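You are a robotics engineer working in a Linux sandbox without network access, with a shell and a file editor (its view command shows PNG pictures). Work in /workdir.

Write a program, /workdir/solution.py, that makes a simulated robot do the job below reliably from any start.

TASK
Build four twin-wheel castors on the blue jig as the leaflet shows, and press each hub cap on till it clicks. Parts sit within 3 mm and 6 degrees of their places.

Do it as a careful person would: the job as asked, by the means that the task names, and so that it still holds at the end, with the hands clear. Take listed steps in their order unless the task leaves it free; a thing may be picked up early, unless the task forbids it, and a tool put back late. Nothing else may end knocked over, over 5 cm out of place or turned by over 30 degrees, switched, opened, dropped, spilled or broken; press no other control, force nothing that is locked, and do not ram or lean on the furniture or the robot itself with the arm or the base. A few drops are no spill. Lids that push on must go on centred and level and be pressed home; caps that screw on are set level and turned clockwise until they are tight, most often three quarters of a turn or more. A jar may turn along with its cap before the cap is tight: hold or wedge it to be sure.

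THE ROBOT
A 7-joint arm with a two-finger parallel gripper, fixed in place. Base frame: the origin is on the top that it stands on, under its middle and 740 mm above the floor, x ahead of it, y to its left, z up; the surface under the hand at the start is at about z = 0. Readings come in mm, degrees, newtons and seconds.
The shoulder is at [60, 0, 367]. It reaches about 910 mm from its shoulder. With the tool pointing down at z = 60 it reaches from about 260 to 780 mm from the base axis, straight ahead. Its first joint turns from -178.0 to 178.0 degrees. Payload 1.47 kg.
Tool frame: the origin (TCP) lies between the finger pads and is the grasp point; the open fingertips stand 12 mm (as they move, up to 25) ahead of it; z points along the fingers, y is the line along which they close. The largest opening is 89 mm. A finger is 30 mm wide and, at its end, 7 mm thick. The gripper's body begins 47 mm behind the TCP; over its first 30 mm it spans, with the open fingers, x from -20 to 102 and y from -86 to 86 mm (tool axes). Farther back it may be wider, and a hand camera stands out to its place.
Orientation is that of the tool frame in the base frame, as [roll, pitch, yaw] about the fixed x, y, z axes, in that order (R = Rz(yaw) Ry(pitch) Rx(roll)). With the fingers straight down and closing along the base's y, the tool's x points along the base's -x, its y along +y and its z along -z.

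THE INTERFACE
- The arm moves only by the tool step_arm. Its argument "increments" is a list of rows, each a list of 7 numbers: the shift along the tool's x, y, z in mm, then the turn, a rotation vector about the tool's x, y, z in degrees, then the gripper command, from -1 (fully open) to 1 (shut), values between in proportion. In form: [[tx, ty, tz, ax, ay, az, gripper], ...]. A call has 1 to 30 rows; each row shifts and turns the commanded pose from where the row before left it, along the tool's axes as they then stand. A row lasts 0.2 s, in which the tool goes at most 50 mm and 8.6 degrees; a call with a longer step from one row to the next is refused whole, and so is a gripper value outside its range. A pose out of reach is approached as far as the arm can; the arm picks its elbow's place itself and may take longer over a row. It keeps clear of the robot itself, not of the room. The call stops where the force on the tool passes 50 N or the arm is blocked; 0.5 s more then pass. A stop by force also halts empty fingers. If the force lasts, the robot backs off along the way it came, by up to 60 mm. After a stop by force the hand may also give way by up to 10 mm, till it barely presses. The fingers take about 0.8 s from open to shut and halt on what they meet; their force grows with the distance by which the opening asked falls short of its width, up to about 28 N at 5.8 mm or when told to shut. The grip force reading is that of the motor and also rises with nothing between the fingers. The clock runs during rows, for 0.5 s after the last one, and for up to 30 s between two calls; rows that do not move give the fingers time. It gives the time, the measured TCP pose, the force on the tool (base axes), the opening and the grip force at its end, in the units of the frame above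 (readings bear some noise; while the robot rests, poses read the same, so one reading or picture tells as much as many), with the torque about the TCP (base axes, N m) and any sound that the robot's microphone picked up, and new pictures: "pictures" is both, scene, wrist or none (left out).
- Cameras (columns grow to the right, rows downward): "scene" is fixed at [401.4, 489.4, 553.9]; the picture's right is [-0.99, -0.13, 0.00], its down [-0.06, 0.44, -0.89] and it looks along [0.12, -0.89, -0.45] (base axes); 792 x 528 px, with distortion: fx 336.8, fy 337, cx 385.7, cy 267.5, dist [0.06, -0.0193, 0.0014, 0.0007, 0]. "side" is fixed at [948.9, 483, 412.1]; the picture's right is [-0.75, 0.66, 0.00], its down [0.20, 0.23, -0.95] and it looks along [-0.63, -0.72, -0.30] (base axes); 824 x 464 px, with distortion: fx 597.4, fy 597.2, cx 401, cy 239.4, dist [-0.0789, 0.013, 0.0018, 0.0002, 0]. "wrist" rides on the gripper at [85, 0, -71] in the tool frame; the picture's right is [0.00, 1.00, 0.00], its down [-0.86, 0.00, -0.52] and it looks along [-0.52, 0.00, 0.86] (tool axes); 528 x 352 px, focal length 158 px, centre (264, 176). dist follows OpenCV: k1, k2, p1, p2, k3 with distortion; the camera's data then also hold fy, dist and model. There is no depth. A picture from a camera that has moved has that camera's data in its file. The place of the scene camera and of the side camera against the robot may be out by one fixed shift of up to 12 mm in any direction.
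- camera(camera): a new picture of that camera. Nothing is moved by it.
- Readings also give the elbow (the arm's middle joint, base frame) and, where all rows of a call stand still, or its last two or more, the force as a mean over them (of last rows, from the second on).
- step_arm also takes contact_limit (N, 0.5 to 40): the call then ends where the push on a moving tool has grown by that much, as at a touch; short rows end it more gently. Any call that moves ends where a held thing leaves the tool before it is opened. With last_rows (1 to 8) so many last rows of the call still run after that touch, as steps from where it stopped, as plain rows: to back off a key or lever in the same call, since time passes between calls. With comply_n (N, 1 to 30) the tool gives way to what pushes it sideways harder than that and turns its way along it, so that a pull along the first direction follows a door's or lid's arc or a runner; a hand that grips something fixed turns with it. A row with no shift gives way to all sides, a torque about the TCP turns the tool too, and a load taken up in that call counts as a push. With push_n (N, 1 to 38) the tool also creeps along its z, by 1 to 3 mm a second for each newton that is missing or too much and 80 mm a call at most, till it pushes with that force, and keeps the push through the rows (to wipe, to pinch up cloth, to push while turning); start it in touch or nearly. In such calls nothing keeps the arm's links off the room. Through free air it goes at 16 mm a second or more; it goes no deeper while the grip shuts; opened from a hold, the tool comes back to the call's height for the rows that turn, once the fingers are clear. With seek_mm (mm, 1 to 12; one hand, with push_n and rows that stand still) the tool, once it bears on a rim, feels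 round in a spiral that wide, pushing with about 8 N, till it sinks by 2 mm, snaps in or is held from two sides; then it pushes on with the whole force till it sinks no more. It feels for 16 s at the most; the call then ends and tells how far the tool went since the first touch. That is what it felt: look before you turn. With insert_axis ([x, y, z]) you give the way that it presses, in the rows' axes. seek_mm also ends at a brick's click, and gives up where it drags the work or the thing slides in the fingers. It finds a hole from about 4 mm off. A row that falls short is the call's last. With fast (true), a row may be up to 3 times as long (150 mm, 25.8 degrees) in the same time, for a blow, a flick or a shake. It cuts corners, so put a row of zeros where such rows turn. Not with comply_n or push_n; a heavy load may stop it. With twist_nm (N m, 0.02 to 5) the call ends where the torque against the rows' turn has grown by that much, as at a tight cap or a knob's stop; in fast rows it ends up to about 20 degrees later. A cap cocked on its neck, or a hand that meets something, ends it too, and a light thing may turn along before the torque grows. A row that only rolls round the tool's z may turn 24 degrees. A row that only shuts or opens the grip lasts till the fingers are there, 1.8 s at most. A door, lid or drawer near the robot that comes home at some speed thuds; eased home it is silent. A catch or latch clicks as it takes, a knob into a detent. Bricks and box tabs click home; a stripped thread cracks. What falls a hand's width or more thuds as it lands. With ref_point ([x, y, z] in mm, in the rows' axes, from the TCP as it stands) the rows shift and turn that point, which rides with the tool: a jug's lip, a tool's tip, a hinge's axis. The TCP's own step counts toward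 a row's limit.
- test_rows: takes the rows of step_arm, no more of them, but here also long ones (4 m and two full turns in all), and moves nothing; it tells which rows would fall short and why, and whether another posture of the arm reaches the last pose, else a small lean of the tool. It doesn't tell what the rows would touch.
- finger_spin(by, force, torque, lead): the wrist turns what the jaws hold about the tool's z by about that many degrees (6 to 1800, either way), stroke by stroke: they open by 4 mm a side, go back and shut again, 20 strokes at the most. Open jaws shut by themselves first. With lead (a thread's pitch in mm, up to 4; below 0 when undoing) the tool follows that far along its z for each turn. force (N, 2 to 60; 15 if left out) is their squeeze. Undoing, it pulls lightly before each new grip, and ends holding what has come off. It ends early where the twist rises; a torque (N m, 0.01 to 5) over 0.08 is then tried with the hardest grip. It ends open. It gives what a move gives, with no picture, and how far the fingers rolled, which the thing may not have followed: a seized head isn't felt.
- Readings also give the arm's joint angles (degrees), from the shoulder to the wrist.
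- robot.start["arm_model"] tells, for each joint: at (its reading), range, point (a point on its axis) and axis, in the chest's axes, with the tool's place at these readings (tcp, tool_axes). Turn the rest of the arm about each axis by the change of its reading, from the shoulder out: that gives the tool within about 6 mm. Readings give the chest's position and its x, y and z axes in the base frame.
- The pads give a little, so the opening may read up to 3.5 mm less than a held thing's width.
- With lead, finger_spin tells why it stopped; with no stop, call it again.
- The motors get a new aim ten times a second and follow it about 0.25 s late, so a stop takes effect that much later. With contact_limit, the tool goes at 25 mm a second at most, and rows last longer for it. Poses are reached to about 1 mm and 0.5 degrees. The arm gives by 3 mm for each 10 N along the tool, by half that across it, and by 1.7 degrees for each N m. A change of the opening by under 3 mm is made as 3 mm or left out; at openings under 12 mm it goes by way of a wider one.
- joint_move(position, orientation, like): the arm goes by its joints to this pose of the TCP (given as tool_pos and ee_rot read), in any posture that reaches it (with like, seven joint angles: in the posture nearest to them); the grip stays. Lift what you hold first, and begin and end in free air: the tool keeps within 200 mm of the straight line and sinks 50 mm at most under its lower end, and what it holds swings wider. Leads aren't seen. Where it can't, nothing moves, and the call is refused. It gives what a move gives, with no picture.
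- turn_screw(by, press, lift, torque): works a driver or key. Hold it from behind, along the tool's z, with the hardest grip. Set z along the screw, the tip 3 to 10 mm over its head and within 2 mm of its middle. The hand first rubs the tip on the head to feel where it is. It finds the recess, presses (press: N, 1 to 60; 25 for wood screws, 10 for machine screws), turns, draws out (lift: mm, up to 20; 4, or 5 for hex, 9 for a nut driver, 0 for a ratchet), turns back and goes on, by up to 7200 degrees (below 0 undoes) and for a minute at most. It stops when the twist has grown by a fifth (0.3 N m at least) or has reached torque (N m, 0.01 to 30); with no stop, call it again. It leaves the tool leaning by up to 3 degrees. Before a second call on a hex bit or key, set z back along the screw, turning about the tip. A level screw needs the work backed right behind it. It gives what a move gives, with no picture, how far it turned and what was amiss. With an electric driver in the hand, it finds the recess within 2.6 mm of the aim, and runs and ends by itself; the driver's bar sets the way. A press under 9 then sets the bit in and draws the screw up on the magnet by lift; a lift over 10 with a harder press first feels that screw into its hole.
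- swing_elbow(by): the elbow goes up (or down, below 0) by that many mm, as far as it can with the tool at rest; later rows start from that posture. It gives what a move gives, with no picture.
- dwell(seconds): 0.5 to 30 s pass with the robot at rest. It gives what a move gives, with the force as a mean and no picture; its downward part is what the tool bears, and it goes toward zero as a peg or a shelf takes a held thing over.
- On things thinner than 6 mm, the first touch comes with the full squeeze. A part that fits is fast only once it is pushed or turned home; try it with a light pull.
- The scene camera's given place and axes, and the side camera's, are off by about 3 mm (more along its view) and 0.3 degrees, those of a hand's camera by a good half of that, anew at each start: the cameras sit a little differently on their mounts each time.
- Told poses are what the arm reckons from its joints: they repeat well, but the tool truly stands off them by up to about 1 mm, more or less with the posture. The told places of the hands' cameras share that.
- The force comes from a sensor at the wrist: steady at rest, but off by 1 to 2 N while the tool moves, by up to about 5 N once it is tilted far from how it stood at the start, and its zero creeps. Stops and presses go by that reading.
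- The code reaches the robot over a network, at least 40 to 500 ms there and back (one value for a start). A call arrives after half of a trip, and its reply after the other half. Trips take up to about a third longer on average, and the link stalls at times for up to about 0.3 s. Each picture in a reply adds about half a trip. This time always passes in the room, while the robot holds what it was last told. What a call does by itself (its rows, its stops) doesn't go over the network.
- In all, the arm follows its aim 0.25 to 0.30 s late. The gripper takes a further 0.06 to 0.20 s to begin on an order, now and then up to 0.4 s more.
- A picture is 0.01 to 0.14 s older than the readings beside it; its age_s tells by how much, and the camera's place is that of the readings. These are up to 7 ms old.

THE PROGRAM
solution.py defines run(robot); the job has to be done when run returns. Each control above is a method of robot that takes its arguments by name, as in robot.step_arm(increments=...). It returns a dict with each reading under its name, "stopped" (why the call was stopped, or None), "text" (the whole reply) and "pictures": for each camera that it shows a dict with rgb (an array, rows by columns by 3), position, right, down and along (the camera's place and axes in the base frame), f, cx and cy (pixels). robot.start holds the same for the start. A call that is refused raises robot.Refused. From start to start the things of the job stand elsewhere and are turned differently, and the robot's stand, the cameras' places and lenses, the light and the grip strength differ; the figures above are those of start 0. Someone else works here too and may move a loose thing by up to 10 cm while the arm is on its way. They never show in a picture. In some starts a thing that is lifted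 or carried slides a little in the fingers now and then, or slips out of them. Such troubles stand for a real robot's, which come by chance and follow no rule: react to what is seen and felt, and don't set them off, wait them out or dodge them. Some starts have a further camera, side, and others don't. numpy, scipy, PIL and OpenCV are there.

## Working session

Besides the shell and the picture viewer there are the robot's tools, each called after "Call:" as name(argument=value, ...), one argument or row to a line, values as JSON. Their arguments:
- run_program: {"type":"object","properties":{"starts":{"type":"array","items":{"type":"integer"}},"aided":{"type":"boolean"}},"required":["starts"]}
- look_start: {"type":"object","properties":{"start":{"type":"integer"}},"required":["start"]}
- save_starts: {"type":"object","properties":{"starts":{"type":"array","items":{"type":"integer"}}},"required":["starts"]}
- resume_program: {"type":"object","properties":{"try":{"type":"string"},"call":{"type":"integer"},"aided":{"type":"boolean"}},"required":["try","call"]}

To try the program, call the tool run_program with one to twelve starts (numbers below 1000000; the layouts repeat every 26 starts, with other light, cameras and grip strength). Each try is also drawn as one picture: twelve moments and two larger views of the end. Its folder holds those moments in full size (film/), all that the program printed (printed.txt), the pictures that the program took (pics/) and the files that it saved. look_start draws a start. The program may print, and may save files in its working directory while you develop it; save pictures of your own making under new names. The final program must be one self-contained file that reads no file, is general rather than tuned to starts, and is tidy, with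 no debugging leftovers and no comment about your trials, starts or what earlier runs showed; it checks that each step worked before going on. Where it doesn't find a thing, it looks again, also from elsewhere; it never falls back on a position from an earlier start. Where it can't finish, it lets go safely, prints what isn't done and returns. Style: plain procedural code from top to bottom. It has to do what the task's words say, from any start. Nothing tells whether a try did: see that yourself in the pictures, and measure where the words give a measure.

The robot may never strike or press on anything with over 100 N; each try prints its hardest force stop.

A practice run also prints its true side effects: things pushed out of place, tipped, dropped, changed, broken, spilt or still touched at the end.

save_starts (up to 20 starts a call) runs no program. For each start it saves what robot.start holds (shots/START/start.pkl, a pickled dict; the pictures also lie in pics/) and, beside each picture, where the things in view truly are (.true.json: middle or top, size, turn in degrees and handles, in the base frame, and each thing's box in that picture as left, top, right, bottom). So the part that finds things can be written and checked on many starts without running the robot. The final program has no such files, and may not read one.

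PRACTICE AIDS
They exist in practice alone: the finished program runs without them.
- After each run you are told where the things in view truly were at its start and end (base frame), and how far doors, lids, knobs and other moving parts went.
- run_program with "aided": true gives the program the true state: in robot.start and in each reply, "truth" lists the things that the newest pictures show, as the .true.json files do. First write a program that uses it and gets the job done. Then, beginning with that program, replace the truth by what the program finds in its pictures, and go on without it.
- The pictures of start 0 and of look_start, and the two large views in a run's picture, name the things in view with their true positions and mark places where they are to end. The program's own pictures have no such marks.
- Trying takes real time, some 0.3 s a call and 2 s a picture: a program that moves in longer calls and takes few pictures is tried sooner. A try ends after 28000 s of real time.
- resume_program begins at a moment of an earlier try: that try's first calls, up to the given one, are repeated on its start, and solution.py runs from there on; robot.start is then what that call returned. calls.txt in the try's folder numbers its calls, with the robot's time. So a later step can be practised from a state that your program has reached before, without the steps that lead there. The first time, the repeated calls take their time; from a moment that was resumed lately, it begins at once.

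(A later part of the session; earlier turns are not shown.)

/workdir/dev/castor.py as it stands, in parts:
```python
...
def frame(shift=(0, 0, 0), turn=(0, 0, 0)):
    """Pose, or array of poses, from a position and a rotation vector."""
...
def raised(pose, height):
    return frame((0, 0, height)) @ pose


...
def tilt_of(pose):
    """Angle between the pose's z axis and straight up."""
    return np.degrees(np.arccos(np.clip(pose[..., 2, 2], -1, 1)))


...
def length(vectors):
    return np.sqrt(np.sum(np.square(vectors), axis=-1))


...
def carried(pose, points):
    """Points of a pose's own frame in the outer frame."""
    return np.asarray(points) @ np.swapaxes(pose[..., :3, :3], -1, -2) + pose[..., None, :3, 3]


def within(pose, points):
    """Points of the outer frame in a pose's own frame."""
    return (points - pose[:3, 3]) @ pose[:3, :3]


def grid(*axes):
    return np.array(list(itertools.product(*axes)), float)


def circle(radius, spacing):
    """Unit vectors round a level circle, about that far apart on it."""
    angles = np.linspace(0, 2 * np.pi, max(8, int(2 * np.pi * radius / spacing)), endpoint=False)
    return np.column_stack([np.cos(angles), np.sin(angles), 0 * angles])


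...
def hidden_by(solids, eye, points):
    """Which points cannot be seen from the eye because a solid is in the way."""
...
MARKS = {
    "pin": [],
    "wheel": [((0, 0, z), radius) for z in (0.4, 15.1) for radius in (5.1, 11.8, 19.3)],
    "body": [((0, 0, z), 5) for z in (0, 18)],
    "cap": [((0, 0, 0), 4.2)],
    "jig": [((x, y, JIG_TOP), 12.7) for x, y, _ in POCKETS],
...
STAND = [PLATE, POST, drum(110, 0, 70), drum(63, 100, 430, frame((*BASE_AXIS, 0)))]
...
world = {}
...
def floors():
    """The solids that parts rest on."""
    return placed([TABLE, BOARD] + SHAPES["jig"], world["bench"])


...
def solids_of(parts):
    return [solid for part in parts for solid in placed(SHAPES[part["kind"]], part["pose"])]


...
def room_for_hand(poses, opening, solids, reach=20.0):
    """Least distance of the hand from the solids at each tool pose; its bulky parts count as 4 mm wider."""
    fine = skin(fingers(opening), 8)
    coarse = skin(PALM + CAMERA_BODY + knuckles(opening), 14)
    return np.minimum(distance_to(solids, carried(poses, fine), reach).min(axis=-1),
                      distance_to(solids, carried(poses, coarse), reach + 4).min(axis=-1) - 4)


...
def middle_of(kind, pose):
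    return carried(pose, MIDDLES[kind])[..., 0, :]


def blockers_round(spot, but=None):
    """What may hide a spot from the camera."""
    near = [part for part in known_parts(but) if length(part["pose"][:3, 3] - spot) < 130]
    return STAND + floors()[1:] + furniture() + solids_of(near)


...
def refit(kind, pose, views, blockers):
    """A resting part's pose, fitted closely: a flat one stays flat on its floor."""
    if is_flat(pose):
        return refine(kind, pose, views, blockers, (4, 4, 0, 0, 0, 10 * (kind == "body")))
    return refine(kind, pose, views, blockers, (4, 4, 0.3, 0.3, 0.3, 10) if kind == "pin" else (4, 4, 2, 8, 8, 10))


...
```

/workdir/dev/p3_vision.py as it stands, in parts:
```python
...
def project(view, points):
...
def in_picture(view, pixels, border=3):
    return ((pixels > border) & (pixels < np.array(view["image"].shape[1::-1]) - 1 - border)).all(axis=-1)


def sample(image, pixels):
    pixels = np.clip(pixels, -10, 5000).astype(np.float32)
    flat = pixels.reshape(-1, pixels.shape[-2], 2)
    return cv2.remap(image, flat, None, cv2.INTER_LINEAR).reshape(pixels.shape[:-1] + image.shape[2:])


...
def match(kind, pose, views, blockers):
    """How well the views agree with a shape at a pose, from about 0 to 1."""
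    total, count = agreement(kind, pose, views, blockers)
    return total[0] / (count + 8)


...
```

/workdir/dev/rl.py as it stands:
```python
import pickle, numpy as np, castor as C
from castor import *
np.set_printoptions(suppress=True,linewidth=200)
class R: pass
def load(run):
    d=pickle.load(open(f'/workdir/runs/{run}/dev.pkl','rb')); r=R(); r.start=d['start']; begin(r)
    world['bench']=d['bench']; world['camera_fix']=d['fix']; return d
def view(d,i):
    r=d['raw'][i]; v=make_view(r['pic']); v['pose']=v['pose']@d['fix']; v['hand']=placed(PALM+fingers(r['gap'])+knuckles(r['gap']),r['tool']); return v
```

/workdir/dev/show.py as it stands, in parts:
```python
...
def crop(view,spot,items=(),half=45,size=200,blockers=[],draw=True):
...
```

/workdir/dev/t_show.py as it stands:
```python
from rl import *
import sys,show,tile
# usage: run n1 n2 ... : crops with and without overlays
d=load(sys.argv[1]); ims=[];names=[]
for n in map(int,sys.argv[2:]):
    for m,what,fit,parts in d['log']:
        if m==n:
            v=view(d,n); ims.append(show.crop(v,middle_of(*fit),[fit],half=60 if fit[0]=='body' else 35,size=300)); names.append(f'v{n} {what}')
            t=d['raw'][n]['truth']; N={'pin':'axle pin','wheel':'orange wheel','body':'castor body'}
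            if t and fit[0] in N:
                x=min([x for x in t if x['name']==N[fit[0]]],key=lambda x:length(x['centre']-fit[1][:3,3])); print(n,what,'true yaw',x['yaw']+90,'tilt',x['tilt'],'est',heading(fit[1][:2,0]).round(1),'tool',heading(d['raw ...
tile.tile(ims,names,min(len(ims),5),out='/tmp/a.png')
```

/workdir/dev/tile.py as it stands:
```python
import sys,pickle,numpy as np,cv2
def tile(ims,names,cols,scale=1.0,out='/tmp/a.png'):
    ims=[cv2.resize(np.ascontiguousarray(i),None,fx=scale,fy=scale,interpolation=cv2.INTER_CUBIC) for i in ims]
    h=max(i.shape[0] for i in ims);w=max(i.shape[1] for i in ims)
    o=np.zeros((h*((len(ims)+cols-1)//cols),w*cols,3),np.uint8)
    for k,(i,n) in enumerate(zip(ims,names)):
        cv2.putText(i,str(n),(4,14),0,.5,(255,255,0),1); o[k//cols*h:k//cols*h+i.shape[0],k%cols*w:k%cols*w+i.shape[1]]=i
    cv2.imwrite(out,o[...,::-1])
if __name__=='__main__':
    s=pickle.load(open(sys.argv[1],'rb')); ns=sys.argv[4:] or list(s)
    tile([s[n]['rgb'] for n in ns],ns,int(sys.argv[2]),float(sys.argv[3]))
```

```bash
cd /workdir/runs; for s in 30 49 44; do echo == $s; grep "STAGE\|TROUBLE\|STOCK\|insp\| met\|down\|align" 022_start$s/log.txt | cut -c1-150; done
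```

```text
== 30
 148.8 v17 insp pin 0.44 -> pin 0.57 tilt 99.0 [ 43. 414.   8.]
 148.8 v17 STOCK lacking [0, 0, 0, 0] fix [-0.9  1.6  0.3]
 329.4 v29 STAGE pin [321. 555.  12.] 99 cost 17.8 [23.  0. -1.] [ 309. -314.   13.] 99 [-134.   -1.    1.]
 378.8 v30 down [ 0.1 -0.7 -0.5]
 400.4 v33 insp pin 0 -> pin 0.54 tilt 99.0 [   1. -480.    8.]
 400.4 v33 STAGE pin [ 311. -314.   13.] 99 cost 75.6 [-136.   27.  -28.] [ 360. -249.    3.] 15 [ -6.  -4. -45.]
 441.6 v34 down [0.5 0.5 1.4]
 473.1 v37 insp pin 0 -> pin 0.55 tilt 0.0 [  80. -418.   30.]
 660.8 v51 TROUBLE RuntimeError('a body is no longer where it was') 
 846.0 v75 STOCK lacking [0, 0, 0, 0] fix [-0.9  1.6  0.3]
1105.8 v93 align 0 -0.8 | true-est [0.2, -0.6, 0.4]
1167.8 v99 align 1 -2.1 | true-est [-0.2, -0.8, 0.4]
1225.8 v105 align 2 0.8 | true-est [1.5, 0.7, 0.4]
1289.9 v111 align 3 1.5 | true-est [1.3, -0.6, 0.4]
== 49
 134.1 v17 insp pin 0.42 -> pin 0.42 tilt 99.0 [  21. -412.    8.]
 160.3 v20 insp pin 0.42 -> pin 0.58 tilt 99.0 [ 14. 413.   8.]
 184.0 v23 insp pin 0.27 -> pin 0.17 tilt 99.0 [  61. -245.   17.]
 206.3 v26 insp pin 0.25 -> pin 0.22 tilt 99.0 [ 63. -89.  33.]
 228.7 v29 insp pin 0.24 -> pin 0.23 tilt 99.0 [ 95. 248.  17.]
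 251.8 v32 insp pin 0.22 -> pin 0.17 tilt 99.0 [104. 170.  17.]
 276.0 v35 insp pin 0.21 -> pin 0.12 tilt 99.0 [  99. -375.   17.]
 276.0 v35 STOCK lacking [0, 0, 0, 0] fix [-0.4  0.5 -3. ]
 363.6 v43 STAGE pin [ 203. -222.   13.] 99 cost 71.7 [-76.  38.   9.] [389. 276.   3.] 15 [  5.   4. -45.]
 401.6 v44 down [ 0.  -0.8 -1.4]
 429.4 v47 insp pin 0 -> pin 0.57 tilt 0.0 [-201.  100.   30.]
 472.6 v51 STAGE pin [742. 323.  12.] 99 cost 38.5 [ 21.   8. -20.] [540. 275.  22.] 99 [-138.  -14.   16.]
 507.7 v52 down [1.4 0.5 0.6]
 526.5 v55 insp pin 0 -> pin 0.55 tilt 99.0 [-81. 182.  17.]
 526.5 v55 STAGE pin [541. 278.  22.] 99 cost 72.2 [ 43.  26. -29.] [275. 192.   3.] 15 [ 3. -2. 45.]
 555.9 v56 down [ 0.3  0.8 -0.1]
 582.5 v59 insp pin 0 -> pin 0.6 tilt 0.0 [-221.  -40.   30.]
 961.3 v90 align 0 0.6 | true-est [-0.3, 0.3, 0.4]
1024.6 v96 align 1 -0.3 | true-est [0.4, 0.1, 0.4]
1083.5 v102 align 2 -0.5 | true-est [1.6, 0.2, 0.4]
1136.8 v108 align 3 -1.3 | true-est [1.4, 0.6, 0.4]
== 44
 116.5 v17 insp pin 0.61 -> pin 0.59 tilt 99.0 [106. 418.   8.]
 136.5 v20 insp cap 0.57 -> cap 0.58 tilt 33.0 [  5. 377.  11.]
 155.6 v23 insp pin 0.57 -> pin 0.53 tilt 99.0 [ 53. 428.   8.]
 155.6 v23 STOCK lacking [0, 0, 0, 0] fix [ 2.  -0.8  0. ]
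 248.4 v31 STAGE pin [387.  60.  13.] 99 cost 71.8 [ 74. -38.  11.] [  41. -549.    3.] 15 [  2.   2. -45.]
 263.8 v32 met [-0.2  0.4 -2.3]
 285.2 v32 down [ 0.2 -0.7  2. ]
 310.8 v35 insp pin 0 -> pin 0.53 tilt 0.0 [-239. -219.   30.]
 353.7 v39 STAGE pin [337.  70.  13.] 99 cost 71.7 [ 75. -38.  10.] [  41. -549.    3.] 15 [  2.   2. -45.]
 390.4 v40 down [0.6 0.  1.9]
 414.1 v43 insp pin 0 -> pin 0.62 tilt 0.0 [-239. -217.   30.]
 467.8 v48 met [-0.7 -1.6  3.7]
 467.8 v48 TROUBLE RuntimeError('the hand met something on the way to the wheel') 
 649.8 v75 insp cap 0.6 -> cap 0.62 tilt 37.0 [  5. 377.  11.]
 649.8 v75 STOCK lacking [0, 0, 0, 0] fix [ 2.  -0.8  0. ]
 931.7 v102 align 0 -0.3 | true-est [1.6, -0.5, 0.4]
 980.7 v108 align 1 -0.9 | true-est [1.7, -0.6, 0.4]
1030.0 v114 align 2 -1.4 | true-est [1.4, 0.8, 0.4]
1080.9 v120 align 3 -0.4 | true-est [0.5, -0.4, 0.4]
1080.9 v120 STAGE wheel [ 135. -161.    6.] 17 cost 44.5 [ 40. -10.  25.] [  61. -349.   12.] 30 [-0.  0. 10.]
1091.6 v121 TROUBLE RuntimeError('the arm stopped early (short of its aim)') 
1261.0 v148 insp cap 0.66 -> cap 0.63 tilt 35.0 [  5. 377.  11.]
1261.0 v148 STOCK lacking [0, 0, 0, 0] fix [ 2.  -0.8  0. ]
1281.5 v151 align 3 -0.2 | true-est [0.6, -0.5, 0.4]
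1281.5 v151 STAGE wheel [ 135. -161.    5.] 17 cost 54.3 [-140.  -16.   33.] [  61. -349.   12.] 30 [ -0.  -0. -20.]
1319.1 v152 down [-0.2 -0.3 -1.9]
1341.3 v155 insp wheel 0 -> wheel 0.81 tilt 0.0 [-220.  -27.    8.]
1538.8 v170 STAGE cap [286.  45.   6.] 35 cost 29.5 [65. -7. -6.] [321.  -9.  15.] 30 [ 2. -0. -0.]
1567.5 v171 down [-1.   0.3 -1.1]
1586.2 v174 insp cap 0 -> cap 0.52 tilt 0.0 [ 37. 320.  15.]
```

```bash
cd /workdir/dev; python3 - <<'E'
from rl import *
import tile,show
d=load('022_start28')
ims=[];names=[]
for (e) in d['log']:
    if e[1]=='insp' and e[0][0] in (21,129,175,27):
        (a,b),_,dd,p=e
        for i in range(a,b):
            v=view(d,i); m=middle_of(p['kind'],p['pose'])
            ims+= [show.crop(v,m,[],half=30,size=260),show.crop(v,m,[(p['kind'],p['pose'])],half=30,size=260)]; names+=[i,f"{p['score']:.2f}"]
tile.tile(ims,names,6)
for p in d['stocks'][0][1]:
    if p['kind']=='cap': print(within(d['bench'],p['pose'][:3,3]).round(),round(p['score'],2),tilt_of(p['pose']).round())
E
awk '$1>1080 && $1<1096' ../runs/022_start44/replies.txt | cut -c1-330
```

```text
[ 111. -336.    9.] 0.56 0.0
[ 93. 347.   9.] 0.55 0.0
[  17. -344.    9.] 0.53 0.0
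[ 128. -358.    0.] 0.41 0.0
1080.1 joint pos [330.8, -270.9, 108.9] F [-0.5, -0.9, 0.1] J [-45.4, 11.0, 0.4, 147.1, -0.2, 21.8, -118.2] off [-0. -0.  0.] stop None {}
1080.9 rows 1 {} pos [330.8, -271.0, 108.9] F [-0.4, -1.1, 0.2] gap 64.4 J [-45.4, 11.0, 0.4, 147.1, -0.2, 21.9, -118.2] stop None {}
1084.6 rows 2 {} pos [330.8, -271.0, 108.8] F [-0.4, -1.1, 0.2] gap 64.4 J [-45.5, 11.0, 0.4, 147.1, -0.2, 21.9, -118.2] stop None {'mean force': [-0.37, -1.13, 0.18]}
1085.4 rows 1 {} pos [330.9, -271.3, 137.4] F [-0.7, -1.1, 0.5] gap 64.4 J [-45.4, 5.7, 0.4, 147.1, -0.1, 27.1, -118.3] stop None {}
1087.1 joint pos [212.4, -212.8, 137.5] F [-0.5, -1.2, -0.4] J [-48.3, -7.8, -4.0, 160.7, -6.9, 38.9, -73.2] off [ 4. -0. -4.] stop None {}
1088.9 joint pos [140.5, -174.8, 137.2] F [0.1, -1.1, -1.7] J [-54.7, -8.4, -4.6, 162.1, -8.7, 52.4, -25.9] off [ 4. -0. -5.] stop None {}
1089.9 rows 2 {} pos [142.3, -174.2, 76.8] F [-0.2, -1.0, -1.0] gap 64.4 J [-54.2, 6.9, -5.1, 161.6, -9.4, 37.8, -24.4] stop None {}
1090.8 rows 1 {} pos [139.8, -172.7, 77.7] F [-0.6, -1.1, -1.4] gap 64.4 J [-54.8, 5.7, -5.5, 162.9, -9.2, 36.6, -25.1] stop None {}
1091.6 rows 4 {'contact_limit': 8} pos [139.9, -172.9, 77.7] F [-0.5, -1.1, -1.2] gap 64.4 J [-54.8, 5.7, -5.5, 162.9, -9.2, 36.6, -25.1] stop None {'out of reach, approached as far as the arm can': "row 1 (row 1: the arm would meet the robot's body; short by 9.0 mm and 0.0 degrees)"}
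1092.8 rows 2 {} pos [139.8, -172.8, 77.6] F [-0.4, -1.1, -1.1] gap 72.3 J [-54.8, 5.7, -5.5, 162.9, -9.2, 36.6, -25.1] stop None {'mean force': [-0.48, -1.03, -1.19]}
```

View /tmp/a.png

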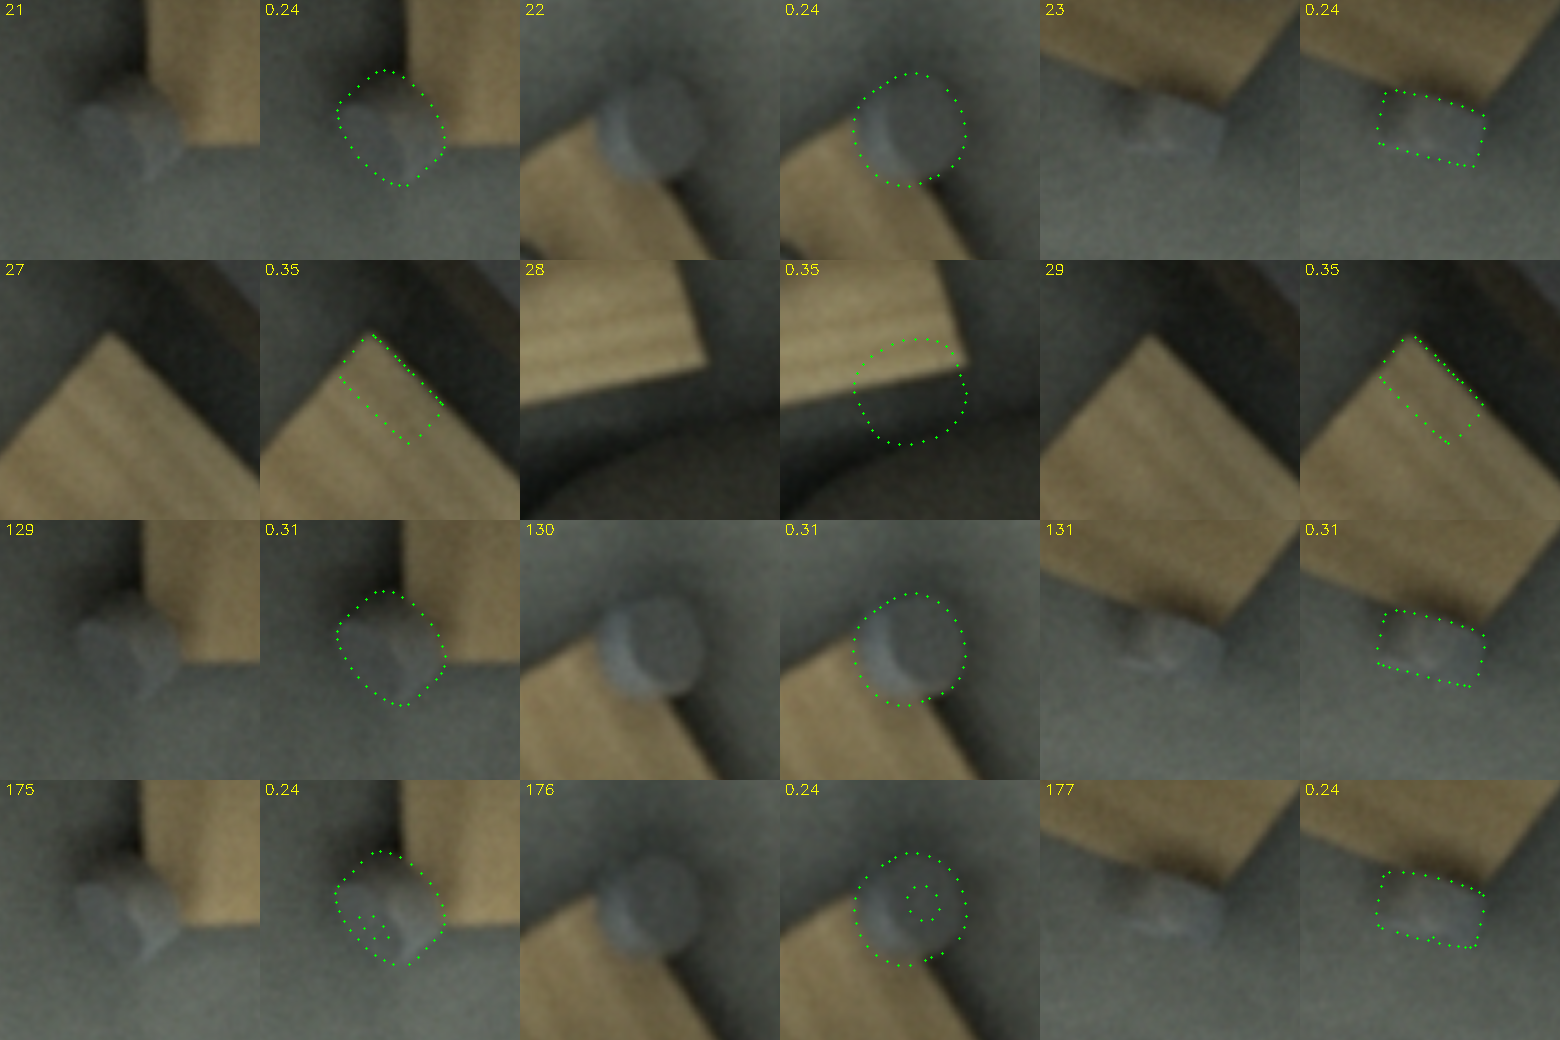

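```bash
cd /workdir/dev; ls ../runs/*/dev.pkl | tr '\n' ' '; cat > t_grey.py <<'E'
from rl import *
import glob,sys
def warmth(view,points):
    pixels=project(view,points); light=np.log(sample(view['image'],pixels)+10)
    return (light[:,0]-light[:,2])[in_picture(view,pixels)&~hidden_by(view['hand']+STAND,view['pose'][:3,3],points)]
def grey(kind,pose,views):
    out=[]
    for v in views:
        wood=np.median(warmth(v,carried(world['bench'],grid(np.arange(-130,131,20),[y for y in range(-360,361,20) if abs(y)>95],[9]))))
        core=carried(pose,np.vstack([circle(r,2)*r+(0,0,z) for r in (3,6,8.5) for z in (3,6,9)]))
        w=warmth(v,core)-wood
        out.append(np.percentile(w,[15,50,85]))
    return np.array(out)
if __name__=='__main__':
  for f in sorted(glob.glob('/workdir/runs/02*/dev.pkl')):
    run=f.split('/')[-2]; d=load(run); seen=set()
    for e in d['log']:
        if e[1]=='insp' and e[3]['kind']=='cap':
            (a,b),_,dd,p=e; views=[view(d,i) for i in range(a,b)]
            pos=within(d['bench'],middle_of('cap',p['pose'])); key=tuple((pos[:2]//20))
            if key in seen: continue
            seen.add(key)
            s0=match('cap',p['pose'],views,blockers_round(p['pose'][:3,3]))
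            MARKS['cap'].append(((0,0,11.7),11.2)); q=refit('cap',p['pose'],views,blockers_round(p['pose'][:3,3])); s1=match('cap',q,views,blockers_round(p['pose'][:3,3])); MARKS['cap'].pop()
            print(run,a,pos.round(),'t',tilt_of(p['pose']).round(),tilt_of(q).round(),'sc %.2f %.2f'%(s0,s1),grey('cap',p['pose'],views).mean(0).round(2))
E
OMP_NUM_THREADS=1 python3 t_grey.py
```

```text
../runs/014_start22/dev.pkl ../runs/015_start22/dev.pkl ../runs/016_start22/dev.pkl ../runs/017_start22/dev.pkl ../runs/018_start22/dev.pkl ../runs/019_start22/dev.pkl ../runs/020_start10/dev.pkl ../runs/020_start17/dev.pkl ../runs/020_start22/dev.pkl ../runs/020_start5/dev.pkl ../runs/021_start27/dev.pkl ../runs/021_start36/dev.pkl ../runs/021_start43/dev.pkl ../runs/022_start28/dev.pkl ../runs/022_start30/dev.pkl ../runs/022_start44/dev.pkl ../runs/022_start49/dev.pkl 020_start10 15 [ -12. -374.   12.] t 45.0 47.0 sc 0.66 0.62 [-0.35 -0.3  -0.27]
020_start10 18 [ 17. 374.  12.] t 45.0 43.0 sc 0.54 0.53 [-0.46 -0.42 -0.36]
020_start10 21 [ 144. -323.   12.] t 36.0 42.0 sc 0.58 0.55 [-0.41 -0.38 -0.32]
020_start10 24 [ 126. -358.    6.] t 0.0 0.0 sc 0.33 0.24 [0.05 0.07 0.09]
020_start10 27 [-153.  231.   12.] t 86.0 84.0 sc 0.47 0.45 [-0.44 -0.39 -0.33]
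020_start10 107 [130. 357.   6.] t 0.0 0.0 sc 0.36 0.30 [-0.02  0.01  0.02]
020_start17 15 [ 135. -376.   10.] t 35.0 37.0 sc 0.55 0.57 [-0.34 -0.3  -0.26]
020_start22 15 [ 20. 380.   9.] t 29.0 27.0 sc 0.64 0.67 [-0.45 -0.41 -0.35]
021_start27 15 [140. 376.  11.] t 34.0 34.0 sc 0.61 0.56 [-0.4  -0.36 -0.33]
021_start27 112 [ 41. 200.  15.] t 0.0 0.0 sc 0.54 0.60 [-0.43 -0.42 -0.4 ]
021_start36 15 [ -12. -375.   12.] t 47.0 47.0 sc 0.69 0.62 [-0.37 -0.34 -0.31]
021_start36 18 [ 16. 375.  12.] t 45.0 44.0 sc 0.54 0.55 [-0.47 -0.42 -0.37]
021_start36 21 [ 145. -322.   11.] t 35.0 34.0 sc 0.51 0.49 [-0.41 -0.38 -0.34]
021_start36 24 [125. 357.   6.] t 0.0 0.0 sc 0.21 0.20 [-0.07  0.01  0.03]
021_start36 27 [ 127. -359.    6.] t 0.0 0.0 sc 0.29 0.21 [0.03 0.05 0.08]
021_start36 30 [-91.  77.  38.] t 81.0 79.0 sc 0.29 0.31 [-0.31 -0.29 -0.23]
021_start36 33 [-155.  231.   12.] t 83.0 84.0 sc 0.52 0.50 [-0.46 -0.41 -0.36]
021_start36 89 [-81. 200.  15.] t 0.0 0.0 sc 0.58 0.61 [-0.44 -0.43 -0.4 ]
021_start36 97 [-40. 220.  15.] t 0.0 0.0 sc 0.54 0.60 [-0.43 -0.42 -0.4 ]
021_start36 105 [  40. -258.   15.] t 0.0 0.0 sc 0.57 0.61 [-0.41 -0.4  -0.38]
021_start36 113 [  39. -321.   15.] t 0.0 0.0 sc 0.56 0.61 [-0.4  -0.39 -0.37]
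021_start43 15 [ 135. -375.   10.] t 37.0 37.0 sc 0.65 0.68 [-0.39 -0.35 -0.3 ]
021_start43 215 [  38. -320.   15.] t 0.0 0.0 sc 0.49 0.55 [-0.43 -0.42 -0.4 ]
022_start28 18 [-128.  357.    6.] t 0.0 0.0 sc 0.28 0.20 [-0.02 -0.    0.02]
022_start28 21 [144. 361.  12.] t 44.0 45.0 sc 0.24 0.28 [-0.41 -0.38 -0.34]
022_start28 24 [ 127. -305.   23.] t 54.0 56.0 sc 0.28 0.26 [0.03 0.06 0.08]
022_start28 27 [-132. -358.   21.] t 92.0 92.0 sc 0.35 0.29 [-0.16 -0.12 -0.03]
022_start28 30 [ 128. -358.    6.] t 0.0 0.0 sc 0.41 0.34 [0.05 0.08 0.1 ]
022_start28 138 [-79. -66.  15.] t 0.0 0.0 sc 0.25 0.09 [-0.64 -0.61 -0.33]
022_start28 144 [-76. -11.  39.] t 116.0 112.0 sc 0.25 0.26 [-0.76 -0.61 -0.32]
022_start28 147 [ 79. 357.   6.] t 0.0 0.0 sc 0.22 0.18 [0.01 0.02 0.05]
022_start28 178 [114. 357.   6.] t 0.0 0.0 sc 0.26 0.21 [-0.    0.02  0.04]
022_start28 181 [-115. -364.   21.] t 93.0 93.0 sc 0.36 0.35 [-0.02  0.    0.02]
022_start28 184 [82. 69. 15.] t 180.0 180.0 sc 0.15 0.31 [-0.83 -0.79 -0.5 ]
022_start28 190 [-92.  74.  38.] t 84.0 83.0 sc 0.27 0.26 [-0.36 -0.29 -0.2 ]
022_start28 217 [ 76. -68.  36.] t 87.0 85.0 sc 0.28 0.27 [-0.49 -0.42 -0.25]
022_start28 226 [ 51. 358.   6.] t 0.0 0.0 sc 0.23 0.23 [-0.01  0.01  0.03]
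022_start28 229 [  6. 357.   6.] t 0.0 0.0 sc 0.20 0.17 [-0.01  0.    0.03]
022_start44 18 [  5. 377.  11.] t 33.0 36.0 sc 0.58 0.58 [-0.47 -0.43 -0.38]
022_start44 172 [ 37. 320.  15.] t 0.0 0.0 sc 0.56 0.60 [-0.41 -0.41 -0.38]
```

```bash
cd /workdir/dev; grep -B4 -A1 "TROUBLE" ../runs/022_start44/log.txt | cut -c1-190; awk '$1>460 && $1<470' ../runs/022_start44/replies.txt | cut -c1-200; grep -A8 "^ 649.8.*STOCK" ../runs/022_start44/log.txt | cut -c1-190; python3 - <<'E'
from rl import *
d=load('022_start44')
t=d['raw'][121]['tool']
for k in (0,9,18,27,36):
    p=t@frame((0,0,k)); print(k,[room_for_hand(p[None],64,[s],60).round(1) for s in STAND])
t=d['raw'][152]['tool']
for k in (0,18,36,-1):
    p=t@frame((0,0,k)) if k>=0 else raised(t@frame((0,0,36)),-10); print(k,[room_for_hand(p[None],64,[s],60).round(1) for s in STAND])
t=d['raw'][48]['tool']; world['loose']=d['stocks'][0][1]
p=raised(t@frame((0,0,36)),-6); print([room_for_hand(p[None],64,[s],60).round(1) for s in STAND+floors()], sorted([(room_for_hand(p[None],64,solids_of([q]),60).round(1)[0],q['kind']) for q in world['loose']])[:3])
E
python3 t_show.py 022_start44 48
```

```text
 455.1 v47 check 0 -> 1 [  0.  32. -23. -28. -55.] [ 0.2 -0. ] 0.0 | true-est [-0.8, 0.7, 0.0]
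 455.1 v47 PLAN 0 wheel [ 154. -434.    9.] cost 19.1 [18. -0. -0.] [ 5. -0.  0.] -60
 462.7 v48 track wheel 0.8 [ 0.3 -0.1 -0. ] [-0.  0.  0.] | true-est [-0.3, 1.6, 0.3]
 467.8 v48 met [-0.7 -1.6  3.7]
 467.8 v48 TROUBLE RuntimeError('the hand met something on the way to the wheel') 
 492.4 v51 check 1 -> 1 [   0.   72.  -75. -106. -196.] [ 0.1 -0.3] 0.0 | true-est [0.6, 0.6, -0.0]
--
1063.5 v117 check 3 -> 4 [  0. -25. -26.  31.  90.] [ 1.2 -0.5] -0.0 | true-est [-0.4, 1.8, -0.2]
1080.9 v120 align 3 -0.4 | true-est [0.5, -0.4, 0.4]
1080.9 v120 STAGE wheel [ 135. -161.    6.] 17 cost 44.5 [ 40. -10.  25.] [  61. -349.   12.] 30 [-0.  0. 10.]
1089.9 v121 track wheel 0.72 [-0.9  1.2  0.1] [-0.9 -1.1 -0.3] | true-est [-1.0, 1.8, 1.8]
1091.6 v121 TROUBLE RuntimeError('the arm stopped early (short of its aim)') 
1118.2 v124 check 4 -> 4 [  0. -74. -94. 100. 276.] [-0.3  0. ] 0.0 | true-est [1.2, 0.3, -0.2]
 460.9 joint pos [154.6, -433.1, 140.0] F [-0.4, -0.1, -0.2] J [-77.2, 14.1, -0.5, 134.4, 0.8, 31.6, -18.3] off [ 1.  0. -0.] stop None {}
 462.7 rows 2 {} pos [152.7, -435.3, 81.9] F [-0.8, -0.5, -0.2] gap 64.0 J [-76.6, 23.6, -1.2, 133.6, 0.7, 22.9, -18.3] stop None {}
 463.7 rows 1 {} pos [154.3, -434.6, 80.7] F [-0.8, -0.4, -0.3] gap 64.0 J [-76.4, 23.8, -1.2, 133.6, 0.7, 22.8, -18.1] stop None {}
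 465.7 rows 4 {'contact_limit': 8} pos [153.6, -434.9, 45.3] F [-0.7, -0.4, -0.2] gap 64.0 J [-76.5, 29.8, -1.1, 132.5, 1.2, 17.8, -18.5] stop None {}
 467.8 rows 7 {'contact_limit': 4} pos [153.5, -435.5, 38.3] F [-0.9, -0.2, 0.3] gap 64.0 J [-76.7, 31.2, -1.0, 132.0, 1.3, 17.0, -18.8] stop stopped in row 7: the force on the tool changed by as much
 469.0 rows 2 {} pos [153.2, -434.3, 37.7] F [-3.0, -0.2, -1.6] gap 71.6 J [-76.4, 31.1, -1.2, 132.2, 1.2, 16.8, -18.5] stop None {'mean force': [-2.29, -0.62, -1.17]}
 649.8 v75 STOCK lacking [0, 0, 0, 0] fix [ 2.  -0.8  0. ]
 649.8 v75 PLAN 0 wheel [ 154. -434.    9.] cost 19.2 [-27.   0.  -0.] [ 5. -0.  0.] 255
 661.4 v76 track wheel 0.81 [ 0.4  0.5 -0. ] [-0.  0. -0.] | true-est [-1.7, 0.8, 0.3]
 669.2 v76 grip wheel 49.5 28.1 [ 0.2 -0.1 -0.3]
 674.1 v77 held wheel [0.8  0.78] [-1.  -1.4 -0. ] [ 0.1 -1.4 -1. ] [0.  0.2 0. ] [ 0.  -0.6  0. ]  | true-est [-0.5, 1.2, -0.7]
 683.9 v77 thread wheel [ 0.1 -0.1  0.5] [-0.3  0.2  0.7] True 
 687.0 v78 check 1 -> 2 [  0.   2.  62.  30. -10.] [ 0.4 -0.2] 0.0 | true-est [-0.3, 1.4, 0.9]
 687.0 v78 PLAN 1 wheel [ 266. -174.    9.] cost 19.1 [-5. -0. -0.] [-2. -0.  0.] -45
 694.2 v79 track wheel 0.8 [ 0.4  0.3 -0. ] [ 0. -0. -0.] | true-est [-0.0, 1.8, 0.3]
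0 [array([5.2]), array([60]), array([60.]), array([60.])]
9 [array([3.9]), array([60]), array([60.]), array([60.])]
18 [array([4.1]), array([60]), array([60.]), array([60.])]
27 [array([3.9]), array([60]), array([60.]), array([60.])]
36 [array([3.6]), array([60]), array([60.]), array([60.])]
0 [array([12.2]), array([60]), array([60.]), array([60.])]
18 [array([7.7]), array([60]), array([60.]), array([60.])]
36 [array([7.7]), array([60]), array([60.]), array([60.])]
-1 [array([12.2]), array([60]), array([60.]), array([60.])]
[array([60]), array([60]), array([60]), array([60]), array([19.8]), array([10.8]), array([4.])] [(np.float64(5.1), 'wheel'), (np.int64(60), 'body'), (np.int64(60), 'body')]
48 track true yaw 86.0 tilt 0 est -0.0 tool -60.0
```

```bash
cd /workdir/dev; python3 - <<'E'
from rl import *
import tile
d=load('022_start44')
t=d['raw'][48]['tool']; e=[e for e in d['log'] if e[0]==48][0]
p=raised(t@frame((0,0,36)),-7.5); print(p[:3,3])
for q in e[3]:
    r=room_for_hand(p[None],64,solids_of([q]),60).round(1)[0]
    if r<50: print(q['kind'],q['pose'][:3,3].round(),within(p,q['pose'][:3,3]).round(),r)
for x in d['raw'][48]['truth']:
    c=np.array(x['centre'])
    if length(c[:2]-p[:2,3])<150: print(x['name'],c,within(p,c).round())
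tile.tile([d['raw'][i]['pic']['rgb'] for i in (48,76)],[48,76],2,1.5)
E
awk '$1>467 && $1<476' ../runs/022_start44/replies.txt | cut -c1-400
```

```text
[ 152.58275442 -435.22258834   38.40027416]
wheel [ 154. -434.    9.] [-0. -2. 29.] 5.1
pin [ 235. -374.   21.] [ -12. -102.   17.] 10.4
orange wheel [ 153. -435.   17.] [ 0. -1. 21.]
orange wheel [ 265. -485.   17.] [ 99. -73.  21.]
axle pin [ 235. -376.   51.] [ -10. -101.  -13.]
orange wheel [ 185. -567.   17.] [130.  38.  21.]
 467.8 rows 7 {'contact_limit': 4} pos [153.5, -435.5, 38.3] F [-0.9, -0.2, 0.3] gap 64.0 J [-76.7, 31.2, -1.0, 132.0, 1.3, 17.0, -18.8] stop stopped in row 7: the force on the tool changed by as much as was asked; the commanded pose now lies on the row's line, as far along as the tool got {'stopped in row 7': "the force on the tool changed by as much as was asked; the commanded pose now lies on t
 469.0 rows 2 {} pos [153.2, -434.3, 37.7] F [-3.0, -0.2, -1.6] gap 71.6 J [-76.4, 31.1, -1.2, 132.2, 1.2, 16.8, -18.5] stop None {'mean force': [-2.29, -0.62, -1.17]}
 474.2 rows 23 {'contact_limit': 20} pos [153.6, -434.0, 150.9] F [-0.6, -0.3, -0.4] gap 71.9 J [-75.1, 12.6, -2.6, 134.1, 0.6, 33.2, -18.4] stop None {}
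 475.1 rows 1 {'contact_limit': 20} pos [153.7, -434.0, 150.7] F [-0.4, -0.3, -0.4] gap 71.9 J [-75.1, 12.7, -2.6, 134.1, 0.7, 33.2, -18.4] stop None {'mean force': [-0.47, -0.23, -0.49]}
```

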